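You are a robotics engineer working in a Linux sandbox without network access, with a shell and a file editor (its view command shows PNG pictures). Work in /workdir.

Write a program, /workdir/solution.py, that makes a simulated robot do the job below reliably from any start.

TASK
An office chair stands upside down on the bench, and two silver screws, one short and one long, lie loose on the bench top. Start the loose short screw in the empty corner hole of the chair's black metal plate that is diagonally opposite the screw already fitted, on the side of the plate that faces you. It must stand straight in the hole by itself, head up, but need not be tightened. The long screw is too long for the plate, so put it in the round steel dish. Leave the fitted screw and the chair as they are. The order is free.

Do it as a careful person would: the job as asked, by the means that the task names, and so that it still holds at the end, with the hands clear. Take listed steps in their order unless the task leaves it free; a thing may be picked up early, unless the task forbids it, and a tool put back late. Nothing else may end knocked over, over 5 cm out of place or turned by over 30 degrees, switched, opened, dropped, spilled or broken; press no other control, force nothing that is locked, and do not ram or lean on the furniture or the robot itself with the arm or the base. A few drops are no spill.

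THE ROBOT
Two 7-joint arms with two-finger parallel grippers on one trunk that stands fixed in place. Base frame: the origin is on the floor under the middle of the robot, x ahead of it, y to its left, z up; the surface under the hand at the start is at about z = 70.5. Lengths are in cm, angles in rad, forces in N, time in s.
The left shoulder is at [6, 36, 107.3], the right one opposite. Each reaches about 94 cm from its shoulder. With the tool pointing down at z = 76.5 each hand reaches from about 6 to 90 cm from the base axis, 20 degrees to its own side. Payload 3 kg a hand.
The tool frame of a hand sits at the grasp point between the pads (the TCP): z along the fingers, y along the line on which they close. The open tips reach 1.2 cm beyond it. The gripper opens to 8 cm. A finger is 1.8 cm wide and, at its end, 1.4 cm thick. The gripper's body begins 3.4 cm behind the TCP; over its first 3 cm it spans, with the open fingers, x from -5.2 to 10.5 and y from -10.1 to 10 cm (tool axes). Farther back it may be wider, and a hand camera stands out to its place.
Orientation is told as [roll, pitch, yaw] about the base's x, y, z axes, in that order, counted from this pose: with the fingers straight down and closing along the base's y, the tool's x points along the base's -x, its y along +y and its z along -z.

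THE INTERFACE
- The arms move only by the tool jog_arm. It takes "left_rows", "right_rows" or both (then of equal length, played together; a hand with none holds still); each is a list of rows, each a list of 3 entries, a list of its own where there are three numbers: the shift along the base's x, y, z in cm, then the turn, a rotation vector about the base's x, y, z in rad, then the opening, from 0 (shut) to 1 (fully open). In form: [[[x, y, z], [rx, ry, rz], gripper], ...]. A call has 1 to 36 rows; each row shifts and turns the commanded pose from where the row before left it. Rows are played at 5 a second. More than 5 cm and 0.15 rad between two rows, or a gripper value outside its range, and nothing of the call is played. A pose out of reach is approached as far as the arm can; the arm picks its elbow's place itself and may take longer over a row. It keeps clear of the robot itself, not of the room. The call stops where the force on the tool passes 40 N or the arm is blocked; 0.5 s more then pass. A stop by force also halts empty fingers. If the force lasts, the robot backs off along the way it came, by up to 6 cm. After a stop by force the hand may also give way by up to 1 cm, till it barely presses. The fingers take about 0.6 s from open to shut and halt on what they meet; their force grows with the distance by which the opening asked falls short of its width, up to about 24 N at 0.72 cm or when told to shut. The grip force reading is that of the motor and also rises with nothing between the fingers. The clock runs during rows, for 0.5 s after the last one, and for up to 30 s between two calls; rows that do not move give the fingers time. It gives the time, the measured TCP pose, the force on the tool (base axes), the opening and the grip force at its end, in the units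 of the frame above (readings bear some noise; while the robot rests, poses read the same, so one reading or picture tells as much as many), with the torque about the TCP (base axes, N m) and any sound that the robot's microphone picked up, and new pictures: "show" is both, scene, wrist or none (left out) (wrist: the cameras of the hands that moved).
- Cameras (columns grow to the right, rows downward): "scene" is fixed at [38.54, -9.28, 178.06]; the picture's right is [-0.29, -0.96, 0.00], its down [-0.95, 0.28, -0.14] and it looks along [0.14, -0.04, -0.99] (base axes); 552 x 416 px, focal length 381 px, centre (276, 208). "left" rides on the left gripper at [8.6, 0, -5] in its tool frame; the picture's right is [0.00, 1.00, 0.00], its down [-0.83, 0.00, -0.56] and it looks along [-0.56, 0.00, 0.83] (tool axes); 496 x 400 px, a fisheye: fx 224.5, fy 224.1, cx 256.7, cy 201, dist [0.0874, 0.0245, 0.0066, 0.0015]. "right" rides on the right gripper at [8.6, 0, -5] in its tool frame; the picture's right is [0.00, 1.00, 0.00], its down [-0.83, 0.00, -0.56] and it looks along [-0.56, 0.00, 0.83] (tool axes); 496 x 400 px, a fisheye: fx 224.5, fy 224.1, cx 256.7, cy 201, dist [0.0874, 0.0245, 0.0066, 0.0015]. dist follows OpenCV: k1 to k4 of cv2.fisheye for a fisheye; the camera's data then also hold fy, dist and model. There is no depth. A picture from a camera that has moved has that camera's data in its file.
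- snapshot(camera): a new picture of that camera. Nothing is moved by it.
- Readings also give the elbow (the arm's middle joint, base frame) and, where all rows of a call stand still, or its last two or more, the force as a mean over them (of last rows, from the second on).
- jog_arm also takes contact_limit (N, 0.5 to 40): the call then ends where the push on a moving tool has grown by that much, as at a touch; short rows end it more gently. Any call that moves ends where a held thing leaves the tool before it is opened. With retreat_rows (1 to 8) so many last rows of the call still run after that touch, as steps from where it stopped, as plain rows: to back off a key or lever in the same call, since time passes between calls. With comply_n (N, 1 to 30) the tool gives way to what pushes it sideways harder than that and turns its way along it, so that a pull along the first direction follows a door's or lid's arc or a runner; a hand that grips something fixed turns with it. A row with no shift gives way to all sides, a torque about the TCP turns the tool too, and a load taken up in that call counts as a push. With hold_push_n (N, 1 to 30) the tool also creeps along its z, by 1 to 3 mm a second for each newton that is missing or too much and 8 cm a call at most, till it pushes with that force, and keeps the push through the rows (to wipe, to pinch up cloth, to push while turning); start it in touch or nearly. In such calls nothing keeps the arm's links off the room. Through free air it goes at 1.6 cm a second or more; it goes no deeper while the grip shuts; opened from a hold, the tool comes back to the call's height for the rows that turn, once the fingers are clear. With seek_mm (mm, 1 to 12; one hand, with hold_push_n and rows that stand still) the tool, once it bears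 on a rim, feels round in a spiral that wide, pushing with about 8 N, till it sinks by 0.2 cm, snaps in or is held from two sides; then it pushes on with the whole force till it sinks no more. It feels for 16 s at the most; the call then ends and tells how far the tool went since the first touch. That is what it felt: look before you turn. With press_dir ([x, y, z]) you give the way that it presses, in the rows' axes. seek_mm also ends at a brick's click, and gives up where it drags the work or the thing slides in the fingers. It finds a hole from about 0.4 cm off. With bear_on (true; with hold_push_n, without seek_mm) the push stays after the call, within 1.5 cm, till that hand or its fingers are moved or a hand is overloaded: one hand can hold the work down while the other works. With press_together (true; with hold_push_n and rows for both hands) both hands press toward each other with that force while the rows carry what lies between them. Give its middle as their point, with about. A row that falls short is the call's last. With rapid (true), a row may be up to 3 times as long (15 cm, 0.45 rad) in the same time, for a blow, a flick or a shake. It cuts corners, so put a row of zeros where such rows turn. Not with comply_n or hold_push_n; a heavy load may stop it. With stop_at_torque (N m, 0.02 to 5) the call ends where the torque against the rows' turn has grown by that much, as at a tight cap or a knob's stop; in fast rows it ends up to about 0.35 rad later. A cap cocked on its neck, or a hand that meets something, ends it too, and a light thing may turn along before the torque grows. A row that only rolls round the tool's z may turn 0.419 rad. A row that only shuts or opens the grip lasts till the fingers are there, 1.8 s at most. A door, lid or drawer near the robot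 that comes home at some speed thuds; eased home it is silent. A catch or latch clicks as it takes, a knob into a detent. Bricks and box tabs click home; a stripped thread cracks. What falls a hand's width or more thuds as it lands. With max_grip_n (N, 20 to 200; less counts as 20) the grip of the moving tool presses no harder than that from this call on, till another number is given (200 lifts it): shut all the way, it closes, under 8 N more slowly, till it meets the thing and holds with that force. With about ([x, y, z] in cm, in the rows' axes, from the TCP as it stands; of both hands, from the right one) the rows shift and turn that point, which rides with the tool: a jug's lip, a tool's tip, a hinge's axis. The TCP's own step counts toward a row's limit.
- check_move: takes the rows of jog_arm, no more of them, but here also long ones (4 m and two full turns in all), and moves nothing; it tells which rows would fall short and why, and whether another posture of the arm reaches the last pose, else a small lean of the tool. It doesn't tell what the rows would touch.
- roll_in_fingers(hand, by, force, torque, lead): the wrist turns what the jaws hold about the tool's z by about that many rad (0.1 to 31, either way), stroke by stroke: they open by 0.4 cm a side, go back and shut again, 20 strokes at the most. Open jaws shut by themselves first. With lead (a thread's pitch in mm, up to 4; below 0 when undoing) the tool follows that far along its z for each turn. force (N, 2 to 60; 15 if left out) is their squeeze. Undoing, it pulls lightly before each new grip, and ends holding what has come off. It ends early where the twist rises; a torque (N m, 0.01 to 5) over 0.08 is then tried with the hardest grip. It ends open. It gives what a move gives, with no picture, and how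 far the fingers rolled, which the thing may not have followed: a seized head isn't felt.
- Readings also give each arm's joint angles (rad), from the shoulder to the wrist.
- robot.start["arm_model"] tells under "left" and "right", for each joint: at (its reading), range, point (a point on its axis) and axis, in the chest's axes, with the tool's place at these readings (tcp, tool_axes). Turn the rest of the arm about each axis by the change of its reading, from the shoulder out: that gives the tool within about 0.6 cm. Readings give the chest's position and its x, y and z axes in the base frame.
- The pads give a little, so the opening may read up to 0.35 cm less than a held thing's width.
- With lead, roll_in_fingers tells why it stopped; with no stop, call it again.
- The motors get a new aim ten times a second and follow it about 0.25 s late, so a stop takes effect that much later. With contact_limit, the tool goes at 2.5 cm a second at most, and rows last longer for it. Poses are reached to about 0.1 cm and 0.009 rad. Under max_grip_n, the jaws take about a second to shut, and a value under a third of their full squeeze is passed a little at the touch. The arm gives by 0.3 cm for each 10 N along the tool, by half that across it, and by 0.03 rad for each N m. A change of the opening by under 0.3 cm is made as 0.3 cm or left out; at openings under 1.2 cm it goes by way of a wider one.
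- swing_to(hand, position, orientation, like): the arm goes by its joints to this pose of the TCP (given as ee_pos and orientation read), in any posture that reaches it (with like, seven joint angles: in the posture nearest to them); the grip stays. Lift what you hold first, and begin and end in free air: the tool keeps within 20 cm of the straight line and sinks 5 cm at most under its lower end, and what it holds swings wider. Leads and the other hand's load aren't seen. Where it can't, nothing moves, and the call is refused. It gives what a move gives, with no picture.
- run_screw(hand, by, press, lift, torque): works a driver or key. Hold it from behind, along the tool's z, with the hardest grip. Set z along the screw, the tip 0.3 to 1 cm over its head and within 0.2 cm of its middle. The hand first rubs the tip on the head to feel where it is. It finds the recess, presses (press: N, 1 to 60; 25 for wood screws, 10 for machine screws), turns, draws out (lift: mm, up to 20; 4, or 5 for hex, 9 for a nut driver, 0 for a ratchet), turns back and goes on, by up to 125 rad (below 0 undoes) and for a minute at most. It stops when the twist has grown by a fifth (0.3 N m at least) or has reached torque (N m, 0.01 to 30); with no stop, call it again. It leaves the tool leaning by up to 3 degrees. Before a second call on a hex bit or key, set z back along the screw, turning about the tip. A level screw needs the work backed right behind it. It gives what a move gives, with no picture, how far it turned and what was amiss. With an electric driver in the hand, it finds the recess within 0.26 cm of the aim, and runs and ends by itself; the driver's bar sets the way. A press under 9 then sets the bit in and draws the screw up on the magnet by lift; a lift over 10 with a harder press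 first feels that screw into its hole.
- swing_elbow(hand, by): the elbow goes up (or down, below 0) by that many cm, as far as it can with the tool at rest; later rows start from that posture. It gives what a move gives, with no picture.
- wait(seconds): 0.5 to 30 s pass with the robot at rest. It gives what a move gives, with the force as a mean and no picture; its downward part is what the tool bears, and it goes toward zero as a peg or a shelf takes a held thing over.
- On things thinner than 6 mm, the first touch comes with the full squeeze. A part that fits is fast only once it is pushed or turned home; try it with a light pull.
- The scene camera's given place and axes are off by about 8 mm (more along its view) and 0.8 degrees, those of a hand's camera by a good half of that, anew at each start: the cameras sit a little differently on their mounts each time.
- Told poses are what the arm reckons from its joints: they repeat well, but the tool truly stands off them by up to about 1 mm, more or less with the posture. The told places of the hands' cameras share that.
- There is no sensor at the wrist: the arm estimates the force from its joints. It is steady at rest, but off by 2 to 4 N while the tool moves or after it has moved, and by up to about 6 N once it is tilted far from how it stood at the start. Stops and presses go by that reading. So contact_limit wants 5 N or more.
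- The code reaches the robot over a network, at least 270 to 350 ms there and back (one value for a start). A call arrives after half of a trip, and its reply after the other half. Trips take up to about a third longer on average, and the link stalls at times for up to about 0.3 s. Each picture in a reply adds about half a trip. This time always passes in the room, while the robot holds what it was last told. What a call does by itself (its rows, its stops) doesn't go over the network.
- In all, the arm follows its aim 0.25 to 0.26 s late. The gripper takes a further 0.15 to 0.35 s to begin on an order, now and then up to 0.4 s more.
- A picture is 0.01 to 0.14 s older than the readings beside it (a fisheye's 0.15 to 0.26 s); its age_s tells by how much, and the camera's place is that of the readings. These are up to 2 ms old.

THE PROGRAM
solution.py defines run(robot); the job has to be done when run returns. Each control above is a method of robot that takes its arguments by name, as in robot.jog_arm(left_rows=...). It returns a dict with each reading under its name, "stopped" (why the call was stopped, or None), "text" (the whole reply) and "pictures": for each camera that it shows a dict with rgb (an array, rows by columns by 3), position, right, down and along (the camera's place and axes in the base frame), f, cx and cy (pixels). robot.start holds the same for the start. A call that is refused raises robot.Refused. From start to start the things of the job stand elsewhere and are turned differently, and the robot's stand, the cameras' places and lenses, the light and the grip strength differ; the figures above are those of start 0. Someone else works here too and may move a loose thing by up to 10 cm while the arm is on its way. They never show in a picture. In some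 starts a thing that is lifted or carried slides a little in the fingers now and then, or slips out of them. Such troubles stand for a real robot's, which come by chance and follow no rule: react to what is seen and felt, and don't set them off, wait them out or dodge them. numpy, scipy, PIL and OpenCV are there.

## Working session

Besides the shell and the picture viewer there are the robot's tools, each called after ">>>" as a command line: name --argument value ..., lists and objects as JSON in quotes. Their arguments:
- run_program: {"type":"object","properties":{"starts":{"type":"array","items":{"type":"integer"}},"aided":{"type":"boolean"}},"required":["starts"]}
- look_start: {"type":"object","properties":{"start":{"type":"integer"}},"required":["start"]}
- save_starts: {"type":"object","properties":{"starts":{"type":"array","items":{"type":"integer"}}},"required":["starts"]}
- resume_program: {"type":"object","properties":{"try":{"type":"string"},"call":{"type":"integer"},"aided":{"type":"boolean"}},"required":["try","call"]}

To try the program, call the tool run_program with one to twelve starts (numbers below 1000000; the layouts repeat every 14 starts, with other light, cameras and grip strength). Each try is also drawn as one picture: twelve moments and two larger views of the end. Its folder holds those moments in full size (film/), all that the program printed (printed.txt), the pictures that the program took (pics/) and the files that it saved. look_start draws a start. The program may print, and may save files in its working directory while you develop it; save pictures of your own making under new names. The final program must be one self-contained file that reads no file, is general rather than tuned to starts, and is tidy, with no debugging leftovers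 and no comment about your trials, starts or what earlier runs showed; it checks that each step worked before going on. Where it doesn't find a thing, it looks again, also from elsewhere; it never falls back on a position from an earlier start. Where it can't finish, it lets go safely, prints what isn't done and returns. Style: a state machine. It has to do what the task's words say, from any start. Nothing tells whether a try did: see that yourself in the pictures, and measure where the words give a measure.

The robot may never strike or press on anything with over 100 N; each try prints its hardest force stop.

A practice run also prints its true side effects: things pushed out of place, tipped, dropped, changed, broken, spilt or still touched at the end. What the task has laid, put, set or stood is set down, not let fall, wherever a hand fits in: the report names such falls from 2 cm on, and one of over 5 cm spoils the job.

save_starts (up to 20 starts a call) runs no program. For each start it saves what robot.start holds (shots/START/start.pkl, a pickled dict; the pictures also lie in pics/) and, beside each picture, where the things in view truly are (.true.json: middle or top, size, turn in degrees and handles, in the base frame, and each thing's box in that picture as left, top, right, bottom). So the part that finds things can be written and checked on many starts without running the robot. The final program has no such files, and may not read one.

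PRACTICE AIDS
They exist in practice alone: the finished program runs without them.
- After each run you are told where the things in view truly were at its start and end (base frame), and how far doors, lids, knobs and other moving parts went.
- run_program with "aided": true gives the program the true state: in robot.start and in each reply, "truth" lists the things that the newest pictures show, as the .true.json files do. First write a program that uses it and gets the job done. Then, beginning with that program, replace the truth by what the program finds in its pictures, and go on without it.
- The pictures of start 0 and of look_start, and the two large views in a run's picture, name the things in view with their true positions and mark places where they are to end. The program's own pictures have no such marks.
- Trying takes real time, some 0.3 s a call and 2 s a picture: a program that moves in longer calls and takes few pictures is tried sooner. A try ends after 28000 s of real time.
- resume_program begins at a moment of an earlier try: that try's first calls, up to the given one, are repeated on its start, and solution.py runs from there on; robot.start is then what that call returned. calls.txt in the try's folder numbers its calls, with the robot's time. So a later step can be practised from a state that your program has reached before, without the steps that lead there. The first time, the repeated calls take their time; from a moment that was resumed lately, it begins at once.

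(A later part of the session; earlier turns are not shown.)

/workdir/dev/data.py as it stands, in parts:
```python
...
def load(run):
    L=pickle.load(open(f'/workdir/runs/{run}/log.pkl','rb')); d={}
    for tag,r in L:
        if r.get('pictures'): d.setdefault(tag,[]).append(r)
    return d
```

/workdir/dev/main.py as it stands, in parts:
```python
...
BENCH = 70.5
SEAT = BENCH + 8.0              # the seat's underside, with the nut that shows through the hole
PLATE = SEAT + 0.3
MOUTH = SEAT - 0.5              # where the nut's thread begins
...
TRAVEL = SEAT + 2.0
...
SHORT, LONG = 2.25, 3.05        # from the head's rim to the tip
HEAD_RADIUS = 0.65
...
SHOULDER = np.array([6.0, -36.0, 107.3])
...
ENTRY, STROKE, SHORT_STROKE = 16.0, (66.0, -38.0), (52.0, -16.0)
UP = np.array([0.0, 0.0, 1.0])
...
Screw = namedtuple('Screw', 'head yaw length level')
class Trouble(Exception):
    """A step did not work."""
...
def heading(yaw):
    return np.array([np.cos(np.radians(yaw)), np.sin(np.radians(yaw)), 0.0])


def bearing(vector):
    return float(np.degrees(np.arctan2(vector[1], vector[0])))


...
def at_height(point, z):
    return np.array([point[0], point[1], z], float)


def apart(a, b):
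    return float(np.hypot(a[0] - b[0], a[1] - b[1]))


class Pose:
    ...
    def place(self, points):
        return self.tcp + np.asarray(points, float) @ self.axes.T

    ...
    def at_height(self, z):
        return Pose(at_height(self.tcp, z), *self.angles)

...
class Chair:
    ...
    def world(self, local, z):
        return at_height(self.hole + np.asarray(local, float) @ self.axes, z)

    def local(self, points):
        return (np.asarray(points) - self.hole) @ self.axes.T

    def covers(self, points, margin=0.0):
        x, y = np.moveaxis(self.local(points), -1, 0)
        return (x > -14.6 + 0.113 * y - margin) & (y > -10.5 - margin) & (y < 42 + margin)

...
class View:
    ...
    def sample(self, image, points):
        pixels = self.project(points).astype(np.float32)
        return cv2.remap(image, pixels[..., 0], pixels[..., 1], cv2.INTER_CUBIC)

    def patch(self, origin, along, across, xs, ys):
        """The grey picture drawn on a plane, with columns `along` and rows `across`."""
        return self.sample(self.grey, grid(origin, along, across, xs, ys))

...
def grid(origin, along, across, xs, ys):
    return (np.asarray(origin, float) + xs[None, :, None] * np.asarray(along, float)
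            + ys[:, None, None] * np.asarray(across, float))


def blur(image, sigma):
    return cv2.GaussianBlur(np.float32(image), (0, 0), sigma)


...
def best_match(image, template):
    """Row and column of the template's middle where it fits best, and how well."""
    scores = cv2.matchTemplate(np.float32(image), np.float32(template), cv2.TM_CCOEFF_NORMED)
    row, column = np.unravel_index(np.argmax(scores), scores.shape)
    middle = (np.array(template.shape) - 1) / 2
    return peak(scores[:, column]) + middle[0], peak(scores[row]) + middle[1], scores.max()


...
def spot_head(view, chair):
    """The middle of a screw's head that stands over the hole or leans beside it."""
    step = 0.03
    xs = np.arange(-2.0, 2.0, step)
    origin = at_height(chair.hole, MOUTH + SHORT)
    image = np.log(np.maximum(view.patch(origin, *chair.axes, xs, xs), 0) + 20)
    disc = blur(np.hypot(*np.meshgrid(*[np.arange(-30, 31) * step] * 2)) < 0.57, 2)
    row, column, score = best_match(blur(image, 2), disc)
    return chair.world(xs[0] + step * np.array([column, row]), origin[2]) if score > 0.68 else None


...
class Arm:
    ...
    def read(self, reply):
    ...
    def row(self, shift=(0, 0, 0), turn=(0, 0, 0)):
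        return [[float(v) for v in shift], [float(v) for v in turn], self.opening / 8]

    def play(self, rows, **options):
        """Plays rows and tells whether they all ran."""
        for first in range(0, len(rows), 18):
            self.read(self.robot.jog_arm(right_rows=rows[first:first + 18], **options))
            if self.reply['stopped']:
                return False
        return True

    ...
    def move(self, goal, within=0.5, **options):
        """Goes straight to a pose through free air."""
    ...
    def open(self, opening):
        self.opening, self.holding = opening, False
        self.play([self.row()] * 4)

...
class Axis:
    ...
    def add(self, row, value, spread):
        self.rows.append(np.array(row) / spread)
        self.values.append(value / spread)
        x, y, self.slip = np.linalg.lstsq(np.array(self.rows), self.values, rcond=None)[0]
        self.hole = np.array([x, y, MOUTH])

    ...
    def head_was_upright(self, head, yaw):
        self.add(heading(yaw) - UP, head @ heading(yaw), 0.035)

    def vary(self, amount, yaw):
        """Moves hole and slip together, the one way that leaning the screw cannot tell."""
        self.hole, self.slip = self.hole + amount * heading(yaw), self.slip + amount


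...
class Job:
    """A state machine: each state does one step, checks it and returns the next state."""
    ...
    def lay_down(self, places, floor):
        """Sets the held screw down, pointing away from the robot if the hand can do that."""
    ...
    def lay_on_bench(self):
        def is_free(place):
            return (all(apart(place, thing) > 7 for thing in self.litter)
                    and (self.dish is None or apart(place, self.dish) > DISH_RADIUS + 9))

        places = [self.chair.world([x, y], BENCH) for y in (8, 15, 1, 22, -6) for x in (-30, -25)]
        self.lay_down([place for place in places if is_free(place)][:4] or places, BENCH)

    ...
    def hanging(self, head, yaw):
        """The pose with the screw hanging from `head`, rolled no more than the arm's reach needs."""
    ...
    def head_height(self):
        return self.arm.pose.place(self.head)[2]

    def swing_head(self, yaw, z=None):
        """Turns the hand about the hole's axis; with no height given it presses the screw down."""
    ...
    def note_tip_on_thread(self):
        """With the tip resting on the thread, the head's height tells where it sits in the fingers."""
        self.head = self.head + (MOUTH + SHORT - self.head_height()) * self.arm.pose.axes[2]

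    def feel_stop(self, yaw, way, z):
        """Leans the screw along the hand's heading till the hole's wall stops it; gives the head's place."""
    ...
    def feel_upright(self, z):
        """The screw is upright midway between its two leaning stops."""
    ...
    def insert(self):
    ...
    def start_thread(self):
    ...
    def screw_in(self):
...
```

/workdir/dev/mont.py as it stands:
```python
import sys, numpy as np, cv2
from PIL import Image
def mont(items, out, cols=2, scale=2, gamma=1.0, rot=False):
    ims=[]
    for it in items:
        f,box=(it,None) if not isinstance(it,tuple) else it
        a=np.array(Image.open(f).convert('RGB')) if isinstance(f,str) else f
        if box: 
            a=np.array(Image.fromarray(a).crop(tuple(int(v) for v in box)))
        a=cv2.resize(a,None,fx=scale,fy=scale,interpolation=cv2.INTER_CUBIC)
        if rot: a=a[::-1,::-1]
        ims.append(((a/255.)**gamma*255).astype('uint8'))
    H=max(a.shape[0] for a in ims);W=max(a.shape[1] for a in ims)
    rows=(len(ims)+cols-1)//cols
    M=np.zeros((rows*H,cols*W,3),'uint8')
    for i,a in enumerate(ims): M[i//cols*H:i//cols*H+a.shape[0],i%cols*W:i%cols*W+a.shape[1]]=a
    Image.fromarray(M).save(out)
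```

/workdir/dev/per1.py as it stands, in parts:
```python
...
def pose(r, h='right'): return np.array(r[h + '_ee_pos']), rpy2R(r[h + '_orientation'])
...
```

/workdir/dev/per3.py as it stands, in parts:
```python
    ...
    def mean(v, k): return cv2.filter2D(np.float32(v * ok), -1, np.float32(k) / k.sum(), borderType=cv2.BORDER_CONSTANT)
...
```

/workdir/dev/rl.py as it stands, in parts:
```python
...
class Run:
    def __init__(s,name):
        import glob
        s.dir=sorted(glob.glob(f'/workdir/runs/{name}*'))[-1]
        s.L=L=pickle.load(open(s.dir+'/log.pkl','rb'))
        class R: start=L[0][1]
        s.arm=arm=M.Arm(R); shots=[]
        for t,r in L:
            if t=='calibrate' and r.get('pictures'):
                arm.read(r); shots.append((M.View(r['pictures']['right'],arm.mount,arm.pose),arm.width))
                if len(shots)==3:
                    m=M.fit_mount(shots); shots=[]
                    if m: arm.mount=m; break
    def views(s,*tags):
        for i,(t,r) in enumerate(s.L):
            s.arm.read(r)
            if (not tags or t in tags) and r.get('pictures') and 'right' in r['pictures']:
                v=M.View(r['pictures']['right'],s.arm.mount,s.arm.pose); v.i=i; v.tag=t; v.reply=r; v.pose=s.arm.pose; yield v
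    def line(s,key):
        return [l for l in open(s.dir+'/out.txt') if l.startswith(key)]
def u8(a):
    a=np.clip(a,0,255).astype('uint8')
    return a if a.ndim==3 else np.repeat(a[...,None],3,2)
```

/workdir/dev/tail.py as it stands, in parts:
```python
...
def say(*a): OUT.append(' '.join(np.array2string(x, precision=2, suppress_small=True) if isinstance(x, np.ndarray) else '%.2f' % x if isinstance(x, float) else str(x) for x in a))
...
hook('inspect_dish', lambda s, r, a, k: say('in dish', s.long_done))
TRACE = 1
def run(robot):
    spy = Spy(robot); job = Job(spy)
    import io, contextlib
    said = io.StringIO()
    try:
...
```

```bash
cd /workdir && echo == 5; grep -v '^##' runs/039_start5/out.txt | tail -n +61 | cut -c1-200; echo == 11; grep -v '^##\|^  stop\|^dish' runs/039_start11/out.txt | cut -c1-150 | awk '/^peck/{n++; last=$0; if(n==1)print; next} {if(n>1)print "  ..",n,"pecks; last",last; n=0; print}' | head -60; echo == 6; grep '##' runs/039_start6/out.txt | sed -n 7,12p; grep '48 N' runs/039_start1/out.txt | cut -c170-
```

```text
== 5
!! start_thread the thread did not catch call 614 [79.74  6.37 80.67] [-25.8   35.92  -0.19] [0.845, 1.407, -0.6, 0.719, -0.002, 0.831, 1.251]
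screw [51.42  6.64 71.15] 317.75 2.25 70.50
pinch [-0.34 -0.    0.87] 0.63 1.12 ([52.2, 6.1, 75.0], -124.0, 81) [51.43  6.7  75.14]
peck [1.02 0.01] 78.80 [0.  0.7 1.8] 
peck [0. 0.] 78.47 [-1.   0.1  0.5] 
peck [-0.07 -0.04] 78.50 [-0.8  0.5  1.2] 
peck [0.07 0.04] 78.81 [-0.8  0.4  0.6] 
peck [-0.   -0.08] 78.52 [-0.8  0.7  1.8] 
peck [-0.07  0.04] 78.53 [-0.6 -0.5  0.6] 
peck [ 0.07 -0.04] 78.50 [-0.4 -0.3  1.2] 
peck [0.   0.08] 78.52 [-1.6  0.2  1.8] 
peck [-0.14 -0.07] 78.80 [-0.9 -0.1  2.7] 
peck [0.14 0.07] 78.81 [-0.8 -0.3  2.5] 
peck [-0.07 -0.12] 78.78 [-0.3 -1.3  0.5] 
peck [-0.14  0.01] 78.80 [-1.6 -0.4  0.9] 
peck [ 0.14 -0.01] 78.84 [-1.6 -0.9  1.1] 
peck [0.07 0.12] 77.95 [-1.2 -1.2  0.5] 
  stop 1 0.31 [-4.8 -2.1  5. ] 
  stop -1 -0.28 [4.  3.  6.6] 
  stop 1 0.31 [-5.4 -1.   8.2] 
  stop -1 -0.22 [ 3.  -2.2  6.1] 
  stop 1 0.29 [-5.9  1.4  3.8] 
  stop -1 -0.21 [ 5.7 -1.6  4. ] 
  stop 1 0.29 [-6.8 -1.9  3.1] 
  stop -1 -0.28 [3.3 2.4 3. ] 
upright [-0.01  0.02] 0.00 ([80.5, 6.1, 79.3], 158.0, 3)
stroke z 80.22 [(-152, 3), (-161, 3), (-172, 3), (177, 3), (168, 1), (158, 2), (148, 2), (139, 3), (129, 3), (118, 1), (108, 0)]
holds True [ -4.1  -0.1 -11.6] ([80.5, 6.1, 79.3], 108.0, 1)
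holds True [-3.9 -1.5 -8.2] ([80.5, 6.1, 79.2], 70.0, 1)
inspected True None
== 11
hole [85.45  1.12 78.5 ] 11.83 [ 8.39  0.04 -5.67]
screw [52.17 18.19 71.15] 338.67 3.05 70.50
in dish True
screw [53.07  4.13 71.15] 329.83 2.25 70.50
pinch [-0.3  -0.    0.92] 1.03 1.16 ([53.9, 3.6, 75.0], -91.0, 81) [53.03  4.11 75.13]
peck [1.02 0.01] 78.79 [1.4 0.4 2.6] 
  .. 2 pecks; last peck [0. 0.] 77.97 [0.9 0.6 3.1] 
upright [-0.02 -0.  ] 0.03 ([85.5, 1.1, 79.3], -170.0, 1)
stroke z 80.17 [(-121, 2), (-131, 4), (-142, 3), (-152, 1), (-162, 0), (-172, 2), (177, 4), (167, 1), (157, 1), (146, 3), (136, 6)]
holds False [-0.9 -0.7  3. ] ([85.5, 1.1, 79.3], 137.0, 2)
upright [-0.02  0.04] 0.08 ([85.5, 1.1, 79.3], 158.0, 2)
stroke z 80.15 [(-122, 3), (-132, 6), (-143, 5), (-153, 5), (-163, 5), (-174, 4), (176, 5), (166, 3), (155, 2), (145, 3), (137, 7)]
holds False [-2.1 -0.8  1.8] ([85.5, 1.1, 79.3], 137.0, 2)
upright [-0.03 -0.02] 0.09 ([85.5, 1.1, 79.3], -169.0, 0)
stroke z 80.17 [(-121, 4), (-131, 3), (-142, 2), (-152, 2), (-162, 2), (-172, 3), (179, 1), (168, 1), (158, 2), (147, 3), (137, 9)]
holds False [-1.5  0.3  2.3] ([85.5, 1.0, 79.3], 136.0, 4)
!! start_thread the thread did not catch call 347 [84.55  1.35 80.66] [-26.52  35.68   6.58] [0.707, 1.424, -0.527, 0.682, -0.012, 0.693, 1.227]
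screw [54.68  2.78 71.15] 335.93 2.25 70.50
pinch [-0.33 -0.    0.85] 1.44 1.16 ([55.6, 2.3, 75.0], -85.0, 81) [54.67  2.74 75.22]
peck [1.02 0.01] 78.84 [1.5 0.1 2.2] 
  .. 8 pecks; last peck [0.   0.08] 78.03 [0.9 1.3 2.9] 
upright [-0.03  0.02] 0.02 ([85.5, 1.1, 79.3], -172.0, 1)
stroke z 80.13 [(-122, 1), (-133, 3), (-143, 1), (-153, 1), (-164, 2), (-174, 2), (176, 1), (166, 1), (155, 3), (146, 3), (137, 6)]
holds False [-1.1  0.9  2.1] ([85.5, 1.1, 79.3], 137.0, 2)
upright [-0.04  0.05] 0.05 ([85.5, 1.1, 79.3], -169.0, 7)
stroke z 80.21 [(-123, 4), (-133, 6), (-143, 4), (-154, 3), (-164, 3), (-174, 3), (175, 3), (165, 3), (155, 3), (145, 1), (137, 5)]
holds False [0.  0.4 1.3] ([85.5, 1.1, 79.3], 136.0, 1)
upright [-0.06  0.02] 0.06 ([85.5, 1.1, 79.3], 174.0, 0)
stroke z 80.12 [(-122, 8), (-132, 4), (-142, 3), (-152, 3), (-162, 5), (-172, 3), (177, 2), (167, 3), (156, 3), (146, 3), (137, 7)]
holds False [-1.1  0.6  2.2] ([85.5, 1.0, 79.3], 137.0, 6)
!! start_thread the thread did not catch call 693 [84.65  1.33 80.68] [-26.17  36.12   6.96] [0.712, 1.422, -0.538, 0.696, -0.002, 0.674, 1.223]
screw [54.65  2.7  71.15] 338.09 2.25 70.50
pinch [-0.32 -0.    0.93] 0.89 1.16 ([55.6, 2.3, 75.0], -86.0, 81) [54.67  2.74 75.15]
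peck [1.02 0.01] 78.80 [0.6 0.  4.7] 
  .. 2 pecks; last peck [0. 0.] 78.00 [1.  0.6 3. ] 
upright [-0.02  0.01] 0.03 ([85.5, 1.1, 79.3], 173.0, 2)
stroke z 80.14 [(-121, 2), (-131, 4), (-142, 2), (-152, 2), (-163, 0), (-173, 1), (176, 2), (167, 3), (156, 4), (146, 2), (135, 4)]
holds False [-1.5  0.7  1.3] ([85.4, 1.1, 79.3], 136.0, 2)
upright [-0.03  0.02] 0.09 ([85.6, 1.1, 79.5], 158.0, 3)
stroke z 80.11 [(-121, 3), (-132, 7), (-143, 7), (-153, 4), (-163, 4), (-173, 3), (176, 3), (166, 3), (156, 3), (145, 3), (137, 6)]
holds False [-0.9  0.3  1.6] ([85.5, 1.1, 79.3], 137.0, 2)
upright [-0.06 -0.05] 0.10 ([85.5, 1.1, 79.4], 173.0, 5)
stroke z 80.16 [(-120, 8), (-130, 7), (-139, 5), (-150, 5), (-160, 5), (-171, 6), (179, 7), (170, 7), (160, 7), (149, 7), (139, 13)]
holds False [-0.6 -0.4  2.1] ([85.6, 0.9, 79.3], 139.0, 10)
!! start_thread the thread did not catch call 974 [84.56  1.3  80.5 ] [-26.41  36.05   6.17] [0.71, 1.438, -0.548, 0.668, 0.005, 0.702, 1.223]
screw [54.68  2.74 71.15] 329.24 2.25 70.50
pinch [-0.28 -0.    0.97] 0.98 1.16 ([55.5, 2.2, 75.0], -88.0, 81) [54.67  2.69 75.13]
peck [1.02 0.01] 78.79 [1.2 0.8 3.6] 
  .. 2 pecks; last peck [0. 0.] 77.98 [1.9 0.9 4. ] 
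upright [ 0.   -0.02] 0.03 ([85.5, 1.0, 79.3], 157.0, 1)
stroke z 80.11 [(-121, 3), (-131, 6), (-142, 4), (-152, 2), (-162, 2), (-173, 1), (176, 2), (166, 0), (156, 0), (146, 2), (136, 5)]
holds False [-0.3  1.2  1.4] ([85.5, 1.1, 79.3], 136.0, 3)
upright [-0.01 -0.07] 0.06 ([85.5, 1.0, 79.3], 157.0, 3)
stroke z 80.20 [(-122, 2), (-132, 8), (-143, 7), (-153, 6), (-163, 5), (-174, 3), (176, 3), (166, 3), (155, 3), (145, 3), (137, 7)]
holds False [-0.7  1.5  2.4] ([85.5, 1.1, 79.3], 137.0, 5)
upright [-0.04 -0.1 ] 0.07 ([85.5, 1.0, 79.4], 172.0, 3)
stroke z 80.14 [(-122, 5), (-132, 5), (-142, 3), (-153, 3), (-163, 2), (-173, 3), (177, 3), (165, 5), (155, 5), (145, 6), (135, 12)]
holds False [-0.7  0.9  1.7] ([85.6, 0.9, 79.3], 135.0, 10)
!! start_thread the thread did not catch call 1239 [84.64  1.24 80.59] [-26.59  35.96   6.41] [0.707, 1.435, -0.541, 0.67, -0.002, 0.7, 1.225]
screw [54.81  2.78 71.15] 328.39 2.25 70.50
== 6
## inspect_dish call 61 t 122.20
## find_short call 66 t 133.10
## relay_short call 73 t 146.40
## find_short call 87 t 177.50
## relay_short call 96 t 197.00
## find_short call 110 t 228.20
se is now the measured one call 379 [ 87.12 -54.84  76.99] [145.07 -16.57 -10.66] [-0.443, 1.269, 0.358, 0.974, -0.401, 0.62, -2.601]
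```

```bash
cd /workdir/dev && cat > t5.py <<'E'
from rl import *
def strokes(R):
    L=R.L; i=0
    while i<len(L):
        if L[i][0]=='thread_holds' and L[i-1][0]=='swing_head':
            j=i-1
            while L[j][0]=='swing_head': j-=1
            yield j+1,i
        i+=1
for name in sys.argv[1:]:
    R=Run(name); n=0
    pk=[i for i,(t,r) in enumerate(R.L) if t=='peck'][0]
    print(name,'free fz',[round(R.L[i][1]['right_wrist_force'][2],1) for i in range(pk-2,pk+3)])
    for a,b in strokes(R):
        if b-a<14: continue
        n+=1
        if n>2: break
        o=[]
        for t,r in R.L[a:b]:
            R.arm.read(r); p=R.arm.pose
            o.append('%d:%.2f:%.1f'%(p.yaw,p.place(M.HEAD_GRIP)[2]-80,R.arm.force[2]))
        print('  ',' '.join(o))
E
python t5.py 039_start11 039_start0 039_start4 039_start1 037; python - <<'E'
import pickle
L=pickle.load(open('/workdir/runs/039_start11/log.pkl','rb'))
i=[i for i,(t,r) in enumerate(L) if t=='thread_holds'][0]
print(L[i-3][1]['text'])
E
```

```text
039_start11 free fz [1.9, 2.1, 2.3, 3.0, 2.6]
   27:0.30:1.9 37:0.18:2.6 47:0.29:3.3 57:0.25:2.6 67:0.21:1.4 77:0.25:2.9 77:0.28:0.3 77:0.29:2.3 77:0.23:1.3 67:0.21:2.9 57:0.18:1.4 46:0.19:1.9 36:0.16:2.2 26:0.15:1.7 15:0.13:4.5 4:0.17:1.8 -5:0.16:1.5 -15:0.15:4.8 -26:0.17:0.6
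   -3:0.14:2.1 6:0.22:0.2 16:0.12:3.3 26:0.10:3.0 37:0.22:3.3 47:0.13:1.5 57:0.15:3.1 67:0.19:2.0 78:0.16:3.7 78:0.16:3.2 77:0.16:3.3 77:0.16:3.5 67:0.20:3.2 56:0.21:2.7 46:0.20:2.1 36:0.15:2.0 25:0.12:2.2 15:0.09:4.0 5:0.15:1.8 -5:0.06:1.4 -15:0.04:4.0 -26:0.05:1.9
039_start0 free fz [0.8, -1.3, -0.2, 0.2, -0.8]
   11:0.39:-1.6 21:0.36:-2.1 30:0.43:-0.7 39:0.43:-0.7 49:0.43:-1.9 58:0.36:-1.2 68:0.40:-0.4 78:0.37:-0.4 78:0.46:-1.9 77:0.43:0.1 77:0.33:3.1 67:0.27:1.3 56:0.24:2.0 46:0.23:3.0 35:0.21:2.3 25:0.20:1.7 15:0.20:4.2 4:0.17:4.2 -5:0.18:4.0 -15:0.17:5.4 -26:0.16:2.5
039_start4 free fz [-1.0, -0.3, -1.0, -0.8, 0.0]
   27:0.17:-2.4 37:0.17:-2.5 47:0.18:-2.1 57:0.18:-1.0 67:0.15:-0.3 78:0.13:-0.5 77:0.16:-0.6 77:0.27:-1.2 77:0.12:0.4 67:0.13:4.1 56:0.11:1.4 46:0.11:2.9 36:0.09:2.8 25:0.08:1.3 15:0.10:2.3 4:0.07:2.7 -5:0.06:2.3 -15:0.06:4.3 -26:0.08:3.0
039_start1 free fz [1.9, 2.1, 2.3, 3.0, 2.6]
   27:0.30:1.9 37:0.18:2.6 47:0.29:3.3 57:0.25:2.6 67:0.21:1.4 77:0.25:2.9 77:0.28:0.3 77:0.29:2.3 77:0.23:1.3 67:0.21:2.9 57:0.18:1.4 46:0.19:1.9 36:0.16:2.2 26:0.15:1.7 15:0.13:4.5 4:0.17:1.8 -5:0.16:1.5 -15:0.15:4.8 -26:0.17:0.6
   -3:0.14:2.1 6:0.22:0.2 16:0.12:3.3 26:0.10:3.0 37:0.22:3.3 47:0.13:1.5 57:0.15:3.1 67:0.19:2.0 78:0.16:3.7 78:0.16:3.2 77:0.16:3.3 77:0.16:3.5 67:0.20:3.2 56:0.21:2.7 46:0.20:2.1 36:0.15:2.0 25:0.12:2.2 15:0.09:4.0 5:0.15:1.8 -5:0.06:1.4 -15:0.04:4.0 -26:0.05:1.9
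037 free fz [-0.8, -1.3, -0.1, -0.1, -2.5]
   64:0.43:-1.1 70:0.46:-0.9 77:0.37:-1.2 77:0.36:0.1 77:0.37:0.0 77:0.37:2.5 67:0.37:2.2 57:0.37:2.3 46:0.37:3.1 36:0.37:1.5 25:0.34:2.5 15:0.33:4.4 5:0.33:3.1 -5:0.34:2.8 -15:0.33:2.8 -26:0.31:3.1
time: 309.9
left_ee_pos: [26.09, 50.02, 99.04]
left_orientation: [0.0, 0.0, 0.0]
left_wrist_force: [-0.5, 0.7, -0.3]
left_ft_torque: [0.02, -0.11, -0.09]
left_width: 8.0
left_grasp_force: 0.0
left_joint angles: [0.002, -1.176, -0.703, 3.03, -0.677, 1.262, -0.073]
left_elbow: [-20.79, 41.39, 125.19]
right_ee_pos: [84.59, 1.23, 80.71]
right_orientation: [-0.021, -0.632, -0.08]
right_wrist_force: [-0.1, -1.7, 1.5]
right_ft_torque: [-0.03, 0.09, -0.06]
right_width: 1.16
right_grasp_force: 25.4
right_joint angles: [0.679, 1.323, -0.41, 0.873, -0.072, 0.494, 0.812]
right_elbow: [33.3, -18.2, 107.69]
right joints allow a turn about the tool's z of: [1.396, -4.712]
chest position: [0.01, -0.02, 107.3]
chest axes: [[1.0, 0.0, 0.0], [0.0, 1.0, 0.0], [0.0, 0.0, 1.0]]
```

```bash
cd /workdir/dev && sed -i "s|s.dir=sorted(glob.glob(f'/workdir/runs/{name}\*'))\[-1\]|s.dir=sorted(glob.glob(f'/workdir/runs/{name}*'))[0]|" rl.py && cat > t3.py <<'E'
from rl import *
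for name in sys.argv[1:]:
  name,*rng=name.split(':'); lo,hi=map(int,rng) if rng else (0,9999)
  R=Run(name); hole=np.array([float(x) for x in R.line('hole')[0].split('[')[1].split(']')[0].split()])
  last=None; print('\n==',name,end='')
  for i,(t,r) in enumerate(R.L):
    R.arm.read(r); p=R.arm.pose
    if not lo<=i<hi: continue
    if t=='feel_stop':
        h=M.heading(p.yaw)
        if last!='feel_stop': print('\n%d yaw %.0f'%(i,p.yaw),end=' ')
        print('%d:%.0f'%(100*(p.place(M.HEAD_GRIP)-hole)@h,-R.arm.force@h),end=' ')
    if t=='thread_holds':
        if last!=t: z0=prev; print('\n pull',end=' ')
        print('%.2f:%.1f'%(p.tcp[2]-z0,R.arm.force[2]),end=' ')
    last=t; prev=p.tcp[2]
E
python t3.py 039_start4 039_start1:0:215 039_start0 039_start5:620:999 039_start11:0:350
```

```text
== 039_start4
100 yaw 28 11:2 13:2 33:1 33:1 34:7 9:-4 -4:-3 -13:-4 -25:-3 -26:-5 -29:-7 
118 yaw -4 11:3 22:4 24:4 35:3 36:6 0:-3 -6:-2 -18:-4 -23:-4 -36:-5 -38:-5 -51:-3 -55:-6 -54:-7 -55:-10 
141 yaw 12 -4:5 -4:6 -1:9 0:-0 -4:-1 -8:-1 -21:-3 -31:-2 -42:-2 -50:-3 -52:-6 
160 yaw 28 8:2 8:4 9:7 -3:-1 -16:-3 -20:-4 -27:-4 -36:-4 -48:-4 -52:-6 
 pull 0.00:1.2 0.01:-1.6 0.01:-5.4 0.02:-10.4 0.03:-10.5 
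 pull 0.00:1.1 0.00:-3.8 0.01:-10.9 0.02:-11.5 
== 039_start1
105 yaw 28 18:5 19:7 21:7 22:10 14:0 10:-1 0:-3 -10:-3 -15:-3 -21:-3 -33:-5 
123 yaw -4 10:2 22:3 33:1 34:4 47:2 54:4 55:6 0:-3 0:-3 -19:-2 -32:-3 -38:-3 -39:-4 -42:-7 
145 yaw 12 22:2 34:3 49:2 46:-0 52:3 65:3 66:5 67:8 8:-3 3:-4 -3:-5 -17:-4 -20:-3 -25:-3 -29:-7 
 pull 0.01:0.2 0.18:-0.1 0.53:1.6 0.53:9.6 
195 yaw 28 35:3 42:3 60:2 60:2 69:2 77:2 83:4 92:4 94:5 113:3 118:4 9:-3 9:-3 -10:-2 -12:-6 
== 039_start0
98 yaw 28 14:3 25:3 34:3 44:4 45:8 -2:-0 -11:-4 
112 yaw -4 20:2 28:-0 35:2 40:2 47:3 50:5 1:0 -7:-2 -21:-1 -25:-3 -34:-2 -39:-3 -42:-4 -47:-8 
131 yaw 12 16:-0 25:1 36:1 41:1 48:4 -9:-1 -18:-2 -28:-2 -37:-1 -45:-3 -47:-5 
 pull 0.01:-3.0 0.01:-7.1 0.01:-7.0 
 pull 0.00:-0.5 0.00:-0.9 0.01:-5.0 0.01:-7.8 0.01:-7.9 
== 039_start5
731 yaw 28 13:2 21:1 31:2 33:5 0:-0 -8:-1 -22:-1 -24:-1 -25:-5 
747 yaw -4 12:1 23:1 26:2 32:4 33:5 0:-0 -11:0 -10:1 -19:-1 -19:-3 
762 yaw 12 11:2 21:2 30:1 31:5 -3:-1 -11:-1 -16:-1 -17:-2 -18:-5 
779 yaw 28 13:1 23:1 31:2 31:7 2:-1 -6:-2 -15:-2 -24:-1 -25:-4 
 pull 0.00:0.0 0.00:-4.6 0.01:-11.7 0.01:-11.6 
 pull 0.00:1.0 0.00:-3.1 0.00:-8.3 0.01:-8.2 
== 039_start11
100 yaw 28 17:-1 18:1 23:5 -5:-3 -12:-3 -15:-3 -28:-3 -35:-3 -46:-2 -46:-5 -49:-8 
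118 yaw -4 9:4 12:8 1:1 -4:-0 -17:1 -17:1 -28:0 -42:-1 -46:-4 
132 yaw 12 22:-1 29:-0 41:-0 46:3 -15:-1 -27:-1 -32:-0 -41:-2 -50:-3 -50:-5 
147 yaw 28 15:1 21:2 32:-2 36:-1 37:2 40:7 0:-4 -8:-3 -14:-3 -20:-3 -31:-2 -39:-4 -43:-3 -46:-6 -48:-9 
 pull 0.28:1.4 -0.01:3.0 
192 yaw 28 11:-1 17:-0 28:2 29:2 42:2 45:8 -6:-4 -10:-4 -19:-5 -35:-3 -39:-3 -47:-3 -55:-4 -59:-9 
214 yaw -4 12:-1 26:0 28:0 33:4 -15:-1 -21:0 -25:-1 -40:-1 -55:-0 -59:-3 -60:-5 
 pull 0.14:1.9 0.32:1.1 0.09:1.8 
259 yaw 28 12:0 18:1 23:1 26:7 -7:-3 -18:-2 -24:-2 -31:-2 -40:-3 -45:-5 -59:-5 -59:-5 -62:-8 
279 yaw -4 -7:8 -5:9 1:11 8:15 7:1 0:1 -8:1 -13:-1 -26:-2 -33:-2 -40:-2 -44:-2 -45:-5 
297 yaw 12 4:0 12:1 19:2 30:-1 42:1 42:5 -12:-2 -15:-6 
311 yaw 28 13:-1 19:-1 26:-0 30:3 -17:-2 -30:-2 -37:-2 -43:-3 -53:-3 -61:-2 -67:-4 -69:-8 
 pull 0.13:1.0 0.36:1.0 0.05:2.3 
```

```bash
cd /workdir/dev && cat > t6.py <<'E'
from rl import *
R=Run('039_start1'); ims=[]
V=list(R.views('find_screw'))
for v in V:
    if v.pose.tcp[1]<-40 and v.i<380: ims.append(u8(v.rgb)); print(v.i,v.pose.tcp,v.pose.angles)
ims=ims[-1:]
v=[v for v in V if v.i<=426][-1]; ims.append(u8(v.rgb)); print(v.i,v.pose.tcp)
ch=M.Chair([80.47,1.19,0],11.9); xs=np.arange(-12.4,12.4,.05); ys=np.arange(10,-10,-.05)
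im=u8(v.sample(v.rgb,M.grid(ch.hole,*ch.axes,xs,ys)))
for k in range(-12,13,2): cv2.line(im,(int((k+12.4)/.05),395),(int((k+12.4)/.05),400),(255,255,0))
for k in range(-10,11,2): cv2.line(im,(0,int((10-k)/.05)),(5,int((10-k)/.05)),(255,255,0))
ims.append(im)
mont(ims,'/tmp/a.png',3,1,0.7)
E
python t6.py
```

```text
289 [ 62.08 -50.03  78.85] [107.58 -42.11  -0.3 ]
304 [ 52.5  -60.12  78.82] [ 93.79 -42.     0.  ]
308 [ 83.25 -48.17  78.87] [113.23 -42.     0.3 ]
341 [ 61.89 -50.15  78.79] [107.7  -42.23   0.21]
366 [ 76.51 -60.04  78.9 ] [103.48 -42.     0.13]
370 [ 52.5  -60.13  78.81] [ 93.68 -42.     0.  ]
374 [ 83.62 -48.78  78.8 ] [113.18 -42.4   -0.08]
426 [75.99  2.73 83.02]
```

View /tmp/a.png

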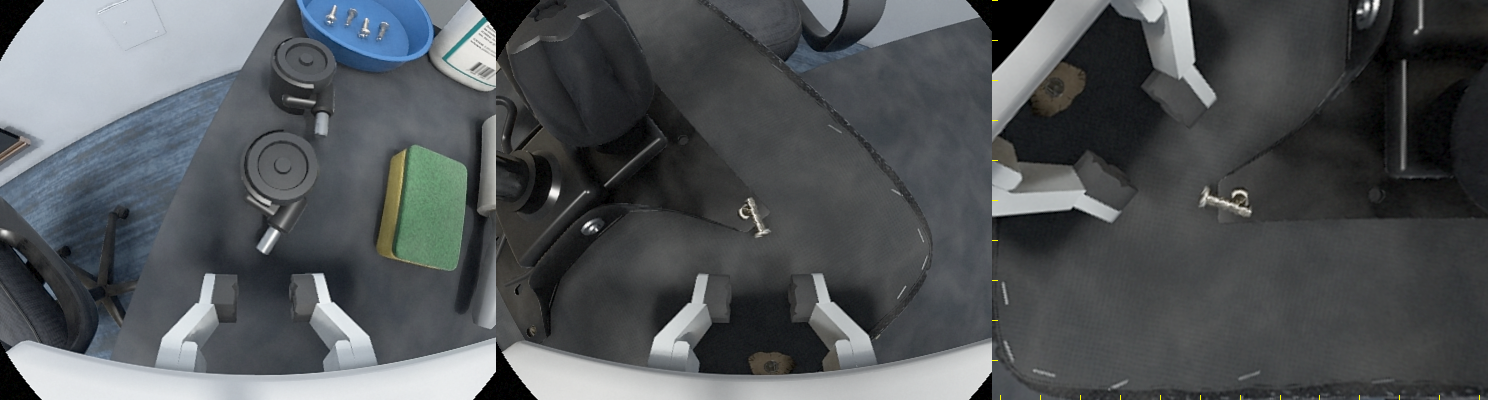

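```bash
cd /workdir && cat > dev/ed.py <<'E'
class Ed:
    def __init__(s,f='/workdir/dev/main.py'): s.f=f; s.s=open(f).read()
    def rep(s,a,b):
        assert s.s.count(a)==1,(s.s.count(a),a)
        s.s=s.s.replace(a,b)
    def between(s,a,b,new):
        assert s.s.count(a)==1,(s.s.count(a),a)
        i=s.s.index(a); j=s.s.index(b,i); s.s=s.s[:i]+new+s.s[j:]
    def save(s): open(s.f,'w').write(s.s)
E
cd dev && python - <<'E'
from ed import Ed
e=Ed()
e.rep("flange = (x > -1) & (y > 2) & (y < 19) & (z < SEAT + 4)","flange = (x > 3.8) & (y > 0.5) & (y < 20) & (z < SEAT + 4)")
e.rep("HUB = np.array([9.7, 9.6])\n","HUB = np.array([9.7, 9.6])\nFRONT = np.array([-29.0, 10.0])                         # the middle of the free bench before the seat\n")
e.rep('''    def head_was_upright(self, head, yaw):
        self.add(heading(yaw) - UP, head @ heading(yaw), 0.035)
''','''    def head_was_upright(self, head, yaw):
        self.add(heading(yaw) - UP, head @ heading(yaw), 0.05)
''')
e.rep('''                free = not (self.chair.covers(place) or self.chair.covers(sight))
''','''                hidden = self.chair.covers(place) or self.chair.covers(sight)
                free = not hidden and apart(self.chair.local(place), FRONT) < 42
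''')
e.rep('''            arm.move(goal.at_height(z))
        arm.move(goal)
''','''            arm.move(goal.at_height(z))
        arm.move(goal, step=4 if goal.tcp[2] > TRAVEL - 3 else 2)
''')
e.between('    def lay_on_bench(self):','    def pinch_pose','''    def lay_on_bench(self):
        """Sets the held screw down at a free place where its head can be pinched afterwards."""
        def is_good(place):
            yaws = bearing(place - SHOULDER) + np.array([-75, -55])
            screws = [Screw(place + HEAD_RADIUS * UP - 2 * heading(yaw), yaw, SHORT, BENCH) for yaw in yaws]
            return all(apart(place, thing) > 7 for thing in self.litter) and all(map(self.pinch_pose, screws))

        places = [self.chair.world(FRONT + [x, y], BENCH) for y in (0, 7, -7, 14, -14, 21) for x in (0, 5)]
        first = self.tries['short'] // 3
        self.lay_down([place for place in places if is_good(place)][first:] or places, BENCH)

''')
e.rep('''        self.arm.move(self.hanging(head, self.chair.yaw + ENTRY))
''','''        idle = []
        for shift in ([-0.5, 0, 0.5], [0, 0.5, 0], [0.3, 0, 0.5], [0, -0.5, 0], [0, 0, 0.5], [0, 0, 0]):
            self.arm.move(self.hanging(head + shift, self.chair.yaw + ENTRY), within=0.3, rest=3)
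            idle.append(self.arm.force[2])
        self.idle_force = float(np.mean(idle))
''')
e.rep('''        """Comes in under the chair's legs and turns the hand till the screw hangs from `head`."""''',
'''        """Comes in under the chair's legs, hangs the screw from `head` and zeroes the force there."""''')
e.rep('''        self.leaning = None ''','''        self.idle_force = 0.0       # the upward force that the arm reads with nothing touching it
        self.leaning = None ''')
e.rep("press = {} if z else {'hold_push_n': 3, 'press_dir': [0, 0, -1]}","press = {} if z else {'hold_push_n': max(1.0, PRESS + self.idle_force), 'press_dir': [0, 0, -1]}")
e.rep("ENTRY, STROKE, SHORT_STROKE = 16.0, (66.0, -38.0), (52.0, -16.0)\n","ENTRY, STROKE, SHORT_STROKE = 16.0, (66.0, -38.0), (52.0, -16.0)\nPRESS = 4.5                     # on the screw while it is turned\n")
e.between('    def feel_upright(self','    # --- the states','''    def feel_upright(self, z):
        """The screw is upright midway between the two walls of the plate's slot."""
        yaw, felt = self.chair.yaw, 0
        self.swing_head(yaw, z)
        for ways in ((-1, 1), (1, -1)) * 2:
            stops = [stop for stop in (self.feel_stop(yaw, way, z) for way in ways) if stop is not None]
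            if not stops:
                raise Trouble('the screw is not in the hole')
            if len(stops) == 2 and 0.78 < apart(*stops) < 1.15:
                self.axis.head_was_upright(np.mean(stops, axis=0), yaw)
                felt += 1
            self.arm.move(self.hanging(at_height(self.axis.hole, z), yaw), within=0.08)
            if felt == 2:
                break

    def thread_holds(self):
        """Pulls lightly: a screw whose thread has caught does not come up."""
        arm, limit, lifts = self.arm, self.arm.pose.tcp[2] + 0.09, 0
        while arm.pose.tcp[2] < limit and arm.force[2] > self.idle_force - 8 and lifts < 10:
            arm.play([arm.row(0.12 * UP)] + [arm.row()] * 3)
            lifts += 1
        holds = arm.pose.tcp[2] < limit
        arm.play([arm.row(-0.12 * UP)] * lifts + [arm.row()] * 2)
        return holds

''')
e.rep("if abs(plate - PLATE - SHORT) > 0.5:\n            raise Trouble('the screw does not meet the plate at the expected height')","if abs(plate - PLATE - SHORT) > 0.32:\n            raise Trouble('the screw has slid in the fingers')")
e.between('    def start_thread(self):','    def screw_in(self):','''    def start_thread(self):
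        yaw, z = self.chair.yaw, MOUTH + SHORT
        for variation in (0, 0.07, -0.07):
            self.note_tip_on_thread()
            self.feel_upright(z)
            self.axis.vary(variation, yaw)
            self.swing_head(yaw + STROKE[0], z)
            self.swing_head(yaw + STROKE[0], z)
            self.swing_head(yaw + STROKE[1])
            if self.thread_holds():
                return self.screw_in
            if not z - 0.3 < self.head_height() < z + 0.2:
                break
        raise Trouble('the thread did not catch')

''')
e.rep('''        if self.in_hole and arm.holding:
            arm.open(2.2)
''','''        if self.in_hole and arm.holding:
            self.in_hole = self.thread_holds()
            if self.in_hole:
                arm.open(2.2)
''')
e.save()
E
cat > t4.py <<'E'
from rl import *
bm=M.best_match
def spy(*a):
    r=bm(*a); global sc; sc=r[2]; return r
M.best_match=spy; ims=[]
for name in sys.argv[1:]:
    R=Run(name); l=R.line('hole')[0]; ch=M.Chair([float(x) for x in l.split('[')[1].split(']')[0].split()],float(l.split(']')[1].split()[0]))
    seen=set()
    for v in R.views('inspect_hole','find_hole'):
        if M.apart(v.pose.tcp,ch.hole)<6:
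            h=M.spot_head(v,ch); print(name,v.tag,'%.2f'%sc,None if h is None else (h-ch.hole)[:2])
            xs=np.arange(-1.5,1.5,.02)
            if v.tag not in seen: ims.append(u8(v.sample(v.rgb,M.grid(ch.world([0,0],80.2),*ch.axes,xs,xs))))
            seen.add(v.tag)
mont(ims,'/tmp/a.png',6,1,0.7)
E
python t4.py 039_start0 039_start4 039_start5 039_start1 037 039_start6 039_start11; grep -n "## start_thread\|## insert" ../runs/039_start11/out.txt | head -2; sed -n 88,92p ../runs/039_start11/calls.txt
```

```text
039_start0 find_hole 0.67 None
039_start0 find_hole 0.58 None
039_start0 inspect_hole 0.88 [ 0.01 -0.04]
039_start4 find_hole 0.63 None
039_start4 find_hole 0.61 None
039_start4 inspect_hole 0.88 [-0.02 -0.05]
039_start5 find_hole 0.63 None
039_start5 find_hole 0.61 None
039_start5 inspect_hole 0.74 [-0.04 -0.08]
039_start1 find_hole 0.51 None
039_start1 find_hole 0.65 None
039_start1 inspect_hole 0.43 None
039_start1 inspect_hole 0.57 None
039_start1 inspect_hole 0.59 None
037 find_hole 0.49 None
037 find_hole 0.60 None
037 inspect_hole 0.83 [ 0.   -0.04]
037 inspect_hole 0.68 None
039_start6 find_hole 0.62 None
039_start6 find_hole 0.59 None
039_start11 find_hole 0.74 [-0.2  -0.05]
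039_start11 find_hole 0.56 None
19:## insert call 83 t 158.60
22:## start_thread call 97 t 185.70
88 169.3 s jog_arm
89 170.8 s jog_arm
90 172.0 s jog_arm
91 173.2 s jog_arm
92 174.4 s jog_arm
```

View /tmp/a.png

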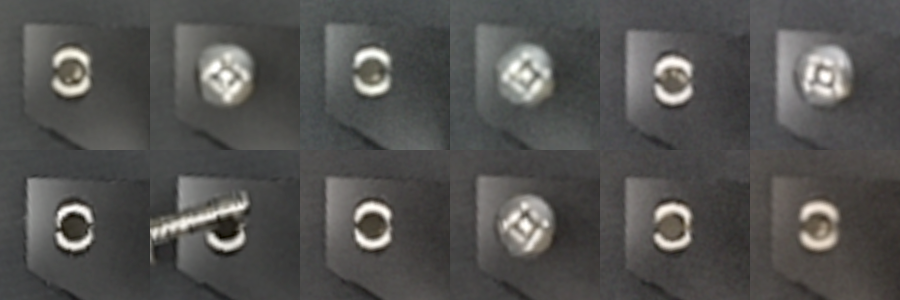

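```bash
cd /workdir/dev && cat > t7.py <<'E'
from rl import *
D=[]
for name in '039_start0 039_start4 039_start5 039_start1 037 039_start6 039_start11'.split():
    R=Run(name); l=R.line('hole')[0]; ch=M.Chair([float(x) for x in l.split('[')[1].split(']')[0].split()],float(l.split(']')[1].split()[0]))
    for v in R.views('inspect_hole','find_hole'):
        if M.apart(v.pose.tcp,ch.hole)<6:
            xs=np.arange(-2,2,.03)
            D.append((v.tag=='inspect_hole' and name!='039_start1',v.patch(M.at_height(ch.hole,80.25),*ch.axes,xs,xs)))
pickle.dump(D,open('/tmp/heads.pkl','wb'))
E
python t7.py; python - <<'E'
import sys; sys.path.insert(0,'/workdir/dev')
from rl import *
import itertools
D=pickle.load(open('/tmp/heads.pkl','rb')); res=[]
for log,sig,(r0,w),half in itertools.product((0,1),(1,2,3.5),((.6,.1),(.65,.3),(.7,.5),(.6,.35),(.75,.4)),(24,30)):
    r=np.hypot(*np.meshgrid(*[np.arange(-half,half+1)*.03]*2)); T=M.blur(np.clip(r0-r,0,w),1)
    S=[(h,M.best_match(M.blur(np.log(np.maximum(im,0)+20) if log else im,sig),T)) for h,im in D]
    p=[s[2] for h,s in S if h]; n=[s[2] for h,s in S if not h]
    res.append((min(p)-max(n),log,sig,r0,w,half,min(p),max(n),max(np.hypot(s[0]-66.7,s[1]-66.7)*.03 for h,s in S if h)))
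for r in sorted(res)[::-1][:6]: print(np.array(r))
E
```

```text
[ 0.04  0.    1.    0.7   0.5  30.    0.66  0.61  0.1 ]
[ 0.03  0.    2.    0.7   0.5  30.    0.71  0.68  0.1 ]
[ 0.03  0.    1.    0.6   0.35 30.    0.66  0.63  0.06]
[ 0.02  0.    2.    0.6   0.35 24.    0.78  0.76  0.06]
[ 0.02  0.    2.    0.6   0.35 30.    0.71  0.69  0.07]
[ 0.01  0.    1.    0.75  0.4  30.    0.67  0.65  0.18]
```

```bash
cd /workdir && sed -i 's/origin\[2\]) if score > 0.68 else None/origin[2]) if score > 0.62 else None/' dev/main.py && python - <<'E'
t=open('/workdir/dev/tail.py').read()
t=t.replace("TRACE = 1\n","TRACE = 1\nhook('hang_over', lambda s, r, a, k: say('idle', s.idle_force))\n_may = Job.may_try\nJob.may_try = lambda s, what, times: _may(s, what, min(times, 4))\n")
open('/workdir/dev/tail.py','w').write(t)
E
cat dev/main.py dev/tail.py > solution.py; cat > dev/sh.sh <<'E'
#!/bin/bash
# compact trace of runs
for d in /workdir/runs/$1*; do echo "== $(basename $d)"; grep -v '^##\|^dish' $d/out.txt | awk '
function flush(){ if(n>0)print "pecks:" pk; n=0; pk=""; if(st!="")print "stops:" st; st="" }
/^peck/{ if(st!="")flush(); n++; s=$0; sub(/^peck \[[^]]*\] /,"",s); split(s,a," "); pk=pk " " substr(a[1],2); next}
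/^  stop/{ if(n>0)flush(); st=st " " $3; next}
{flush(); if($1=="stroke"){gsub(/\(-?[0-9]+, /,""); gsub(/\),?/,"")}; print} END{flush()}' | cut -c1-${2:-190}; done
E
chmod +x dev/sh.sh
```

```text
(no output)
```

>>> run_program --starts '[11,1,6]' --aided true

```text
start 11: the program ran to its end; ended at 775 s after 483 calls; force stops 0; side effects: none; picture: runs/040_start11/film.png
truly, at the start (base frame, cm): short screw middle [53.9, 3.6, 71.0], turned -90.0 degrees; near right plate hole top [85.5, 1.1, 78.0], turned -90.0 degrees; long screw middle [53.5, 17.6, 71.0], turned -90.0 degrees; screw dish middle [69.8, -21.9, 71.8], turned 83.0 degrees; castor middle [63.0, 8.6, 116.7], turned -90.0 degrees; castor socket middle [85.7, -16.7, 113.5], turned to 0.0 degrees (shut 0.0, open 360.0); stubby screwdriver middle [57.7, -35.9, 72.1], turned 87.0 degrees; castor middle [81.7, 38.5, 116.7], turned -90.0 degrees; tension knob middle [94.5, 5.2, 85.2], turned to 360.0 degrees (shut 0.0, open 1440.0)
truly, at the end (base frame, cm): short screw middle [85.4, 1.1, 79.1], turned 120.0 degrees; near right plate hole top [85.4, 1.1, 78.0], turned -90.0 degrees; long screw middle [70.2, -22.4, 71.4], turned -120.0 degrees; screw dish middle [69.8, -21.9, 71.8], turned 83.0 degrees; stubby screwdriver middle [57.7, -35.9, 72.1], turned 87.0 degrees
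truly, parts that move: castor socket turns from 0 (shut) to 360 (open) degrees: 0 at the start, 0 to 0 on the way, -0 at the end; tension knob turns from 0 (shut) to 1440 (open) degrees: 360 at the start, 360 to 360 on the way, 360 at the end; tilt housing turns from 0 (shut) to 12 (open) degrees: -0 at the start, -0 to -0 on the way, -0 at the end; gas lift slides from -100 (shut) to 0 (open) mm: -0 at the start, -0.7 to -0 on the way, -0.7 at the end; height lever turns from 0 (shut) to 12 (open) degrees: -0 at the start, -0 to -0 on the way, -0 at the end; five-star base turns from 0 (shut) to 360 (open) degrees: -0 at the start, -0 to -0 on the way, -0 at the end; sticky roll turns from 0 (shut) to 360 (open) degrees: 0 at the start, 0 to 0 on the way, 0 at the end
 [0 lines]

start 1: the program ran to its end; ended at 454 s after 241 calls; force stops 0; side effects: none; picture: runs/040_start1/film.png
truly, at the start (base frame, cm): short screw middle [48.9, 3.6, 71.0], turned -90.0 degrees; near right plate hole top [80.5, 1.1, 78.0], turned -90.0 degrees; long screw middle [48.5, 17.6, 71.0], turned -90.0 degrees; screw dish middle [33.6, -27.8, 71.8], turned -72.0 degrees; castor socket middle [80.7, -16.7, 113.5], turned to 0.0 degrees (shut 0.0, open 360.0); castor middle [58.0, 8.6, 116.7], turned -90.0 degrees; gas lift middle [87.9, 12.5, 106.1], slid to -0.0 (shut -10.0, open 0.0); five-star base middle [87.9, 12.5, 112.1], turned to -0.0 degrees (shut 0.0, open 360.0); stubby screwdriver middle [52.7, -35.9, 72.1], turned 87.0 degrees; tilt housing middle [88.1, 11.8, 84.0], turned to -0.0 degrees (shut 0.0, open 12.0); tension knob middle [89.5, 5.2, 85.2], turned to 360.0 degrees (shut 0.0, open 1440.0); tilt mechanism middle [87.8, 13.1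, 80.3], turned -78.0 degrees
truly, at the end (base frame, cm): short screw middle [57.3, 5.1, 71.0], turned 66.0 degrees; near right plate hole top [80.5, 1.1, 78.0], turned -90.0 degrees; long screw middle [33.7, -27.6, 71.4], turned 59.0 degrees; screw dish middle [33.6, -27.8, 71.8], turned -72.0 degrees; stubby screwdriver middle [52.7, -35.9, 72.1], turned 87.0 degrees; castor middle [58.0, 8.6, 116.7], turned -90.0 degrees
truly, parts that move: castor socket turns from 0 (shut) to 360 (open) degrees: 0 at the start, 0 to 0 on the way, 0 at the end; gas lift slides from -100 (shut) to 0 (open) mm: -0 at the start, -0.1 to -0 on the way, -0.1 at the end; five-star base turns from 0 (shut) to 360 (open) degrees: -0 at the start, -0 to -0 on the way, -0 at the end; tilt housing turns from 0 (shut) to 12 (open) degrees: -0 at the start, -0 to -0 on the way, -0 at the end; tension knob turns from 0 (shut) to 1440 (open) degrees: 360 at the start, 360 to 360 on the way, 360 at the end; height lever turns from 0 (shut) to 12 (open) degrees: -0 at the start, -0 to -0 on the way, -0 at the end; sticky roll turns from 0 (shut) to 360 (open) degrees: 0 at the start, 0 to 0 on the way, 0 at the end
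recover: the screw slipped out of the fingers | insert: the screw has slid in the fingers | Not done: the short screw is not started in its hole. [5 lines]

start 6: the program ran to its end; ended at 1153 s after 677 calls; force stops 0; side effects: none; picture: runs/040_start6/film.png
truly, at the start (base frame, cm): short screw middle [48.9, -1.4, 71.0], turned -90.0 degrees; near right plate hole top [80.4, -3.9, 78.0], turned -90.0 degrees; long screw middle [48.5, 12.6, 71.0], turned -90.0 degrees; screw dish middle [30.0, -10.2, 71.8], turned 164.0 degrees; castor middle [58.0, 3.6, 116.7], turned -90.0 degrees; stubby screwdriver middle [52.7, -40.9, 72.1], turned 87.0 degrees
truly, at the end (base frame, cm): short screw middle [80.5, -3.9, 79.2], turned 100.0 degrees; near right plate hole top [80.5, -3.9, 78.0], turned -90.0 degrees; long screw middle [30.3, -10.4, 71.4], turned -101.0 degrees; screw dish middle [30.0, -10.2, 71.8], turned 164.0 degrees; stubby screwdriver middle [52.7, -40.9, 72.1], turned 87.0 degrees; castor middle [58.0, 3.6, 116.5], turned -90.0 degrees
truly, parts that move: tilt housing turns from 0 (shut) to 12 (open) degrees: -0 at the start, -0 to -0 on the way, -0 at the end; tension knob turns from 0 (shut) to 1440 (open) degrees: 360 at the start, 360 to 360 on the way, 360 at the end; gas lift slides from -100 (shut) to 0 (open) mm: -0 at the start, -1.4 to -0 on the way, -1.4 at the end; height lever turns from 0 (shut) to 12 (open) degrees: -0 at the start, -0 to -0 on the way, -0 at the end; five-star base turns from 0 (shut) to 360 (open) degrees: -0 at the start, -0 to -0 on the way, 0 at the end
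start_thread: the thread did not catch [1 lines]
```

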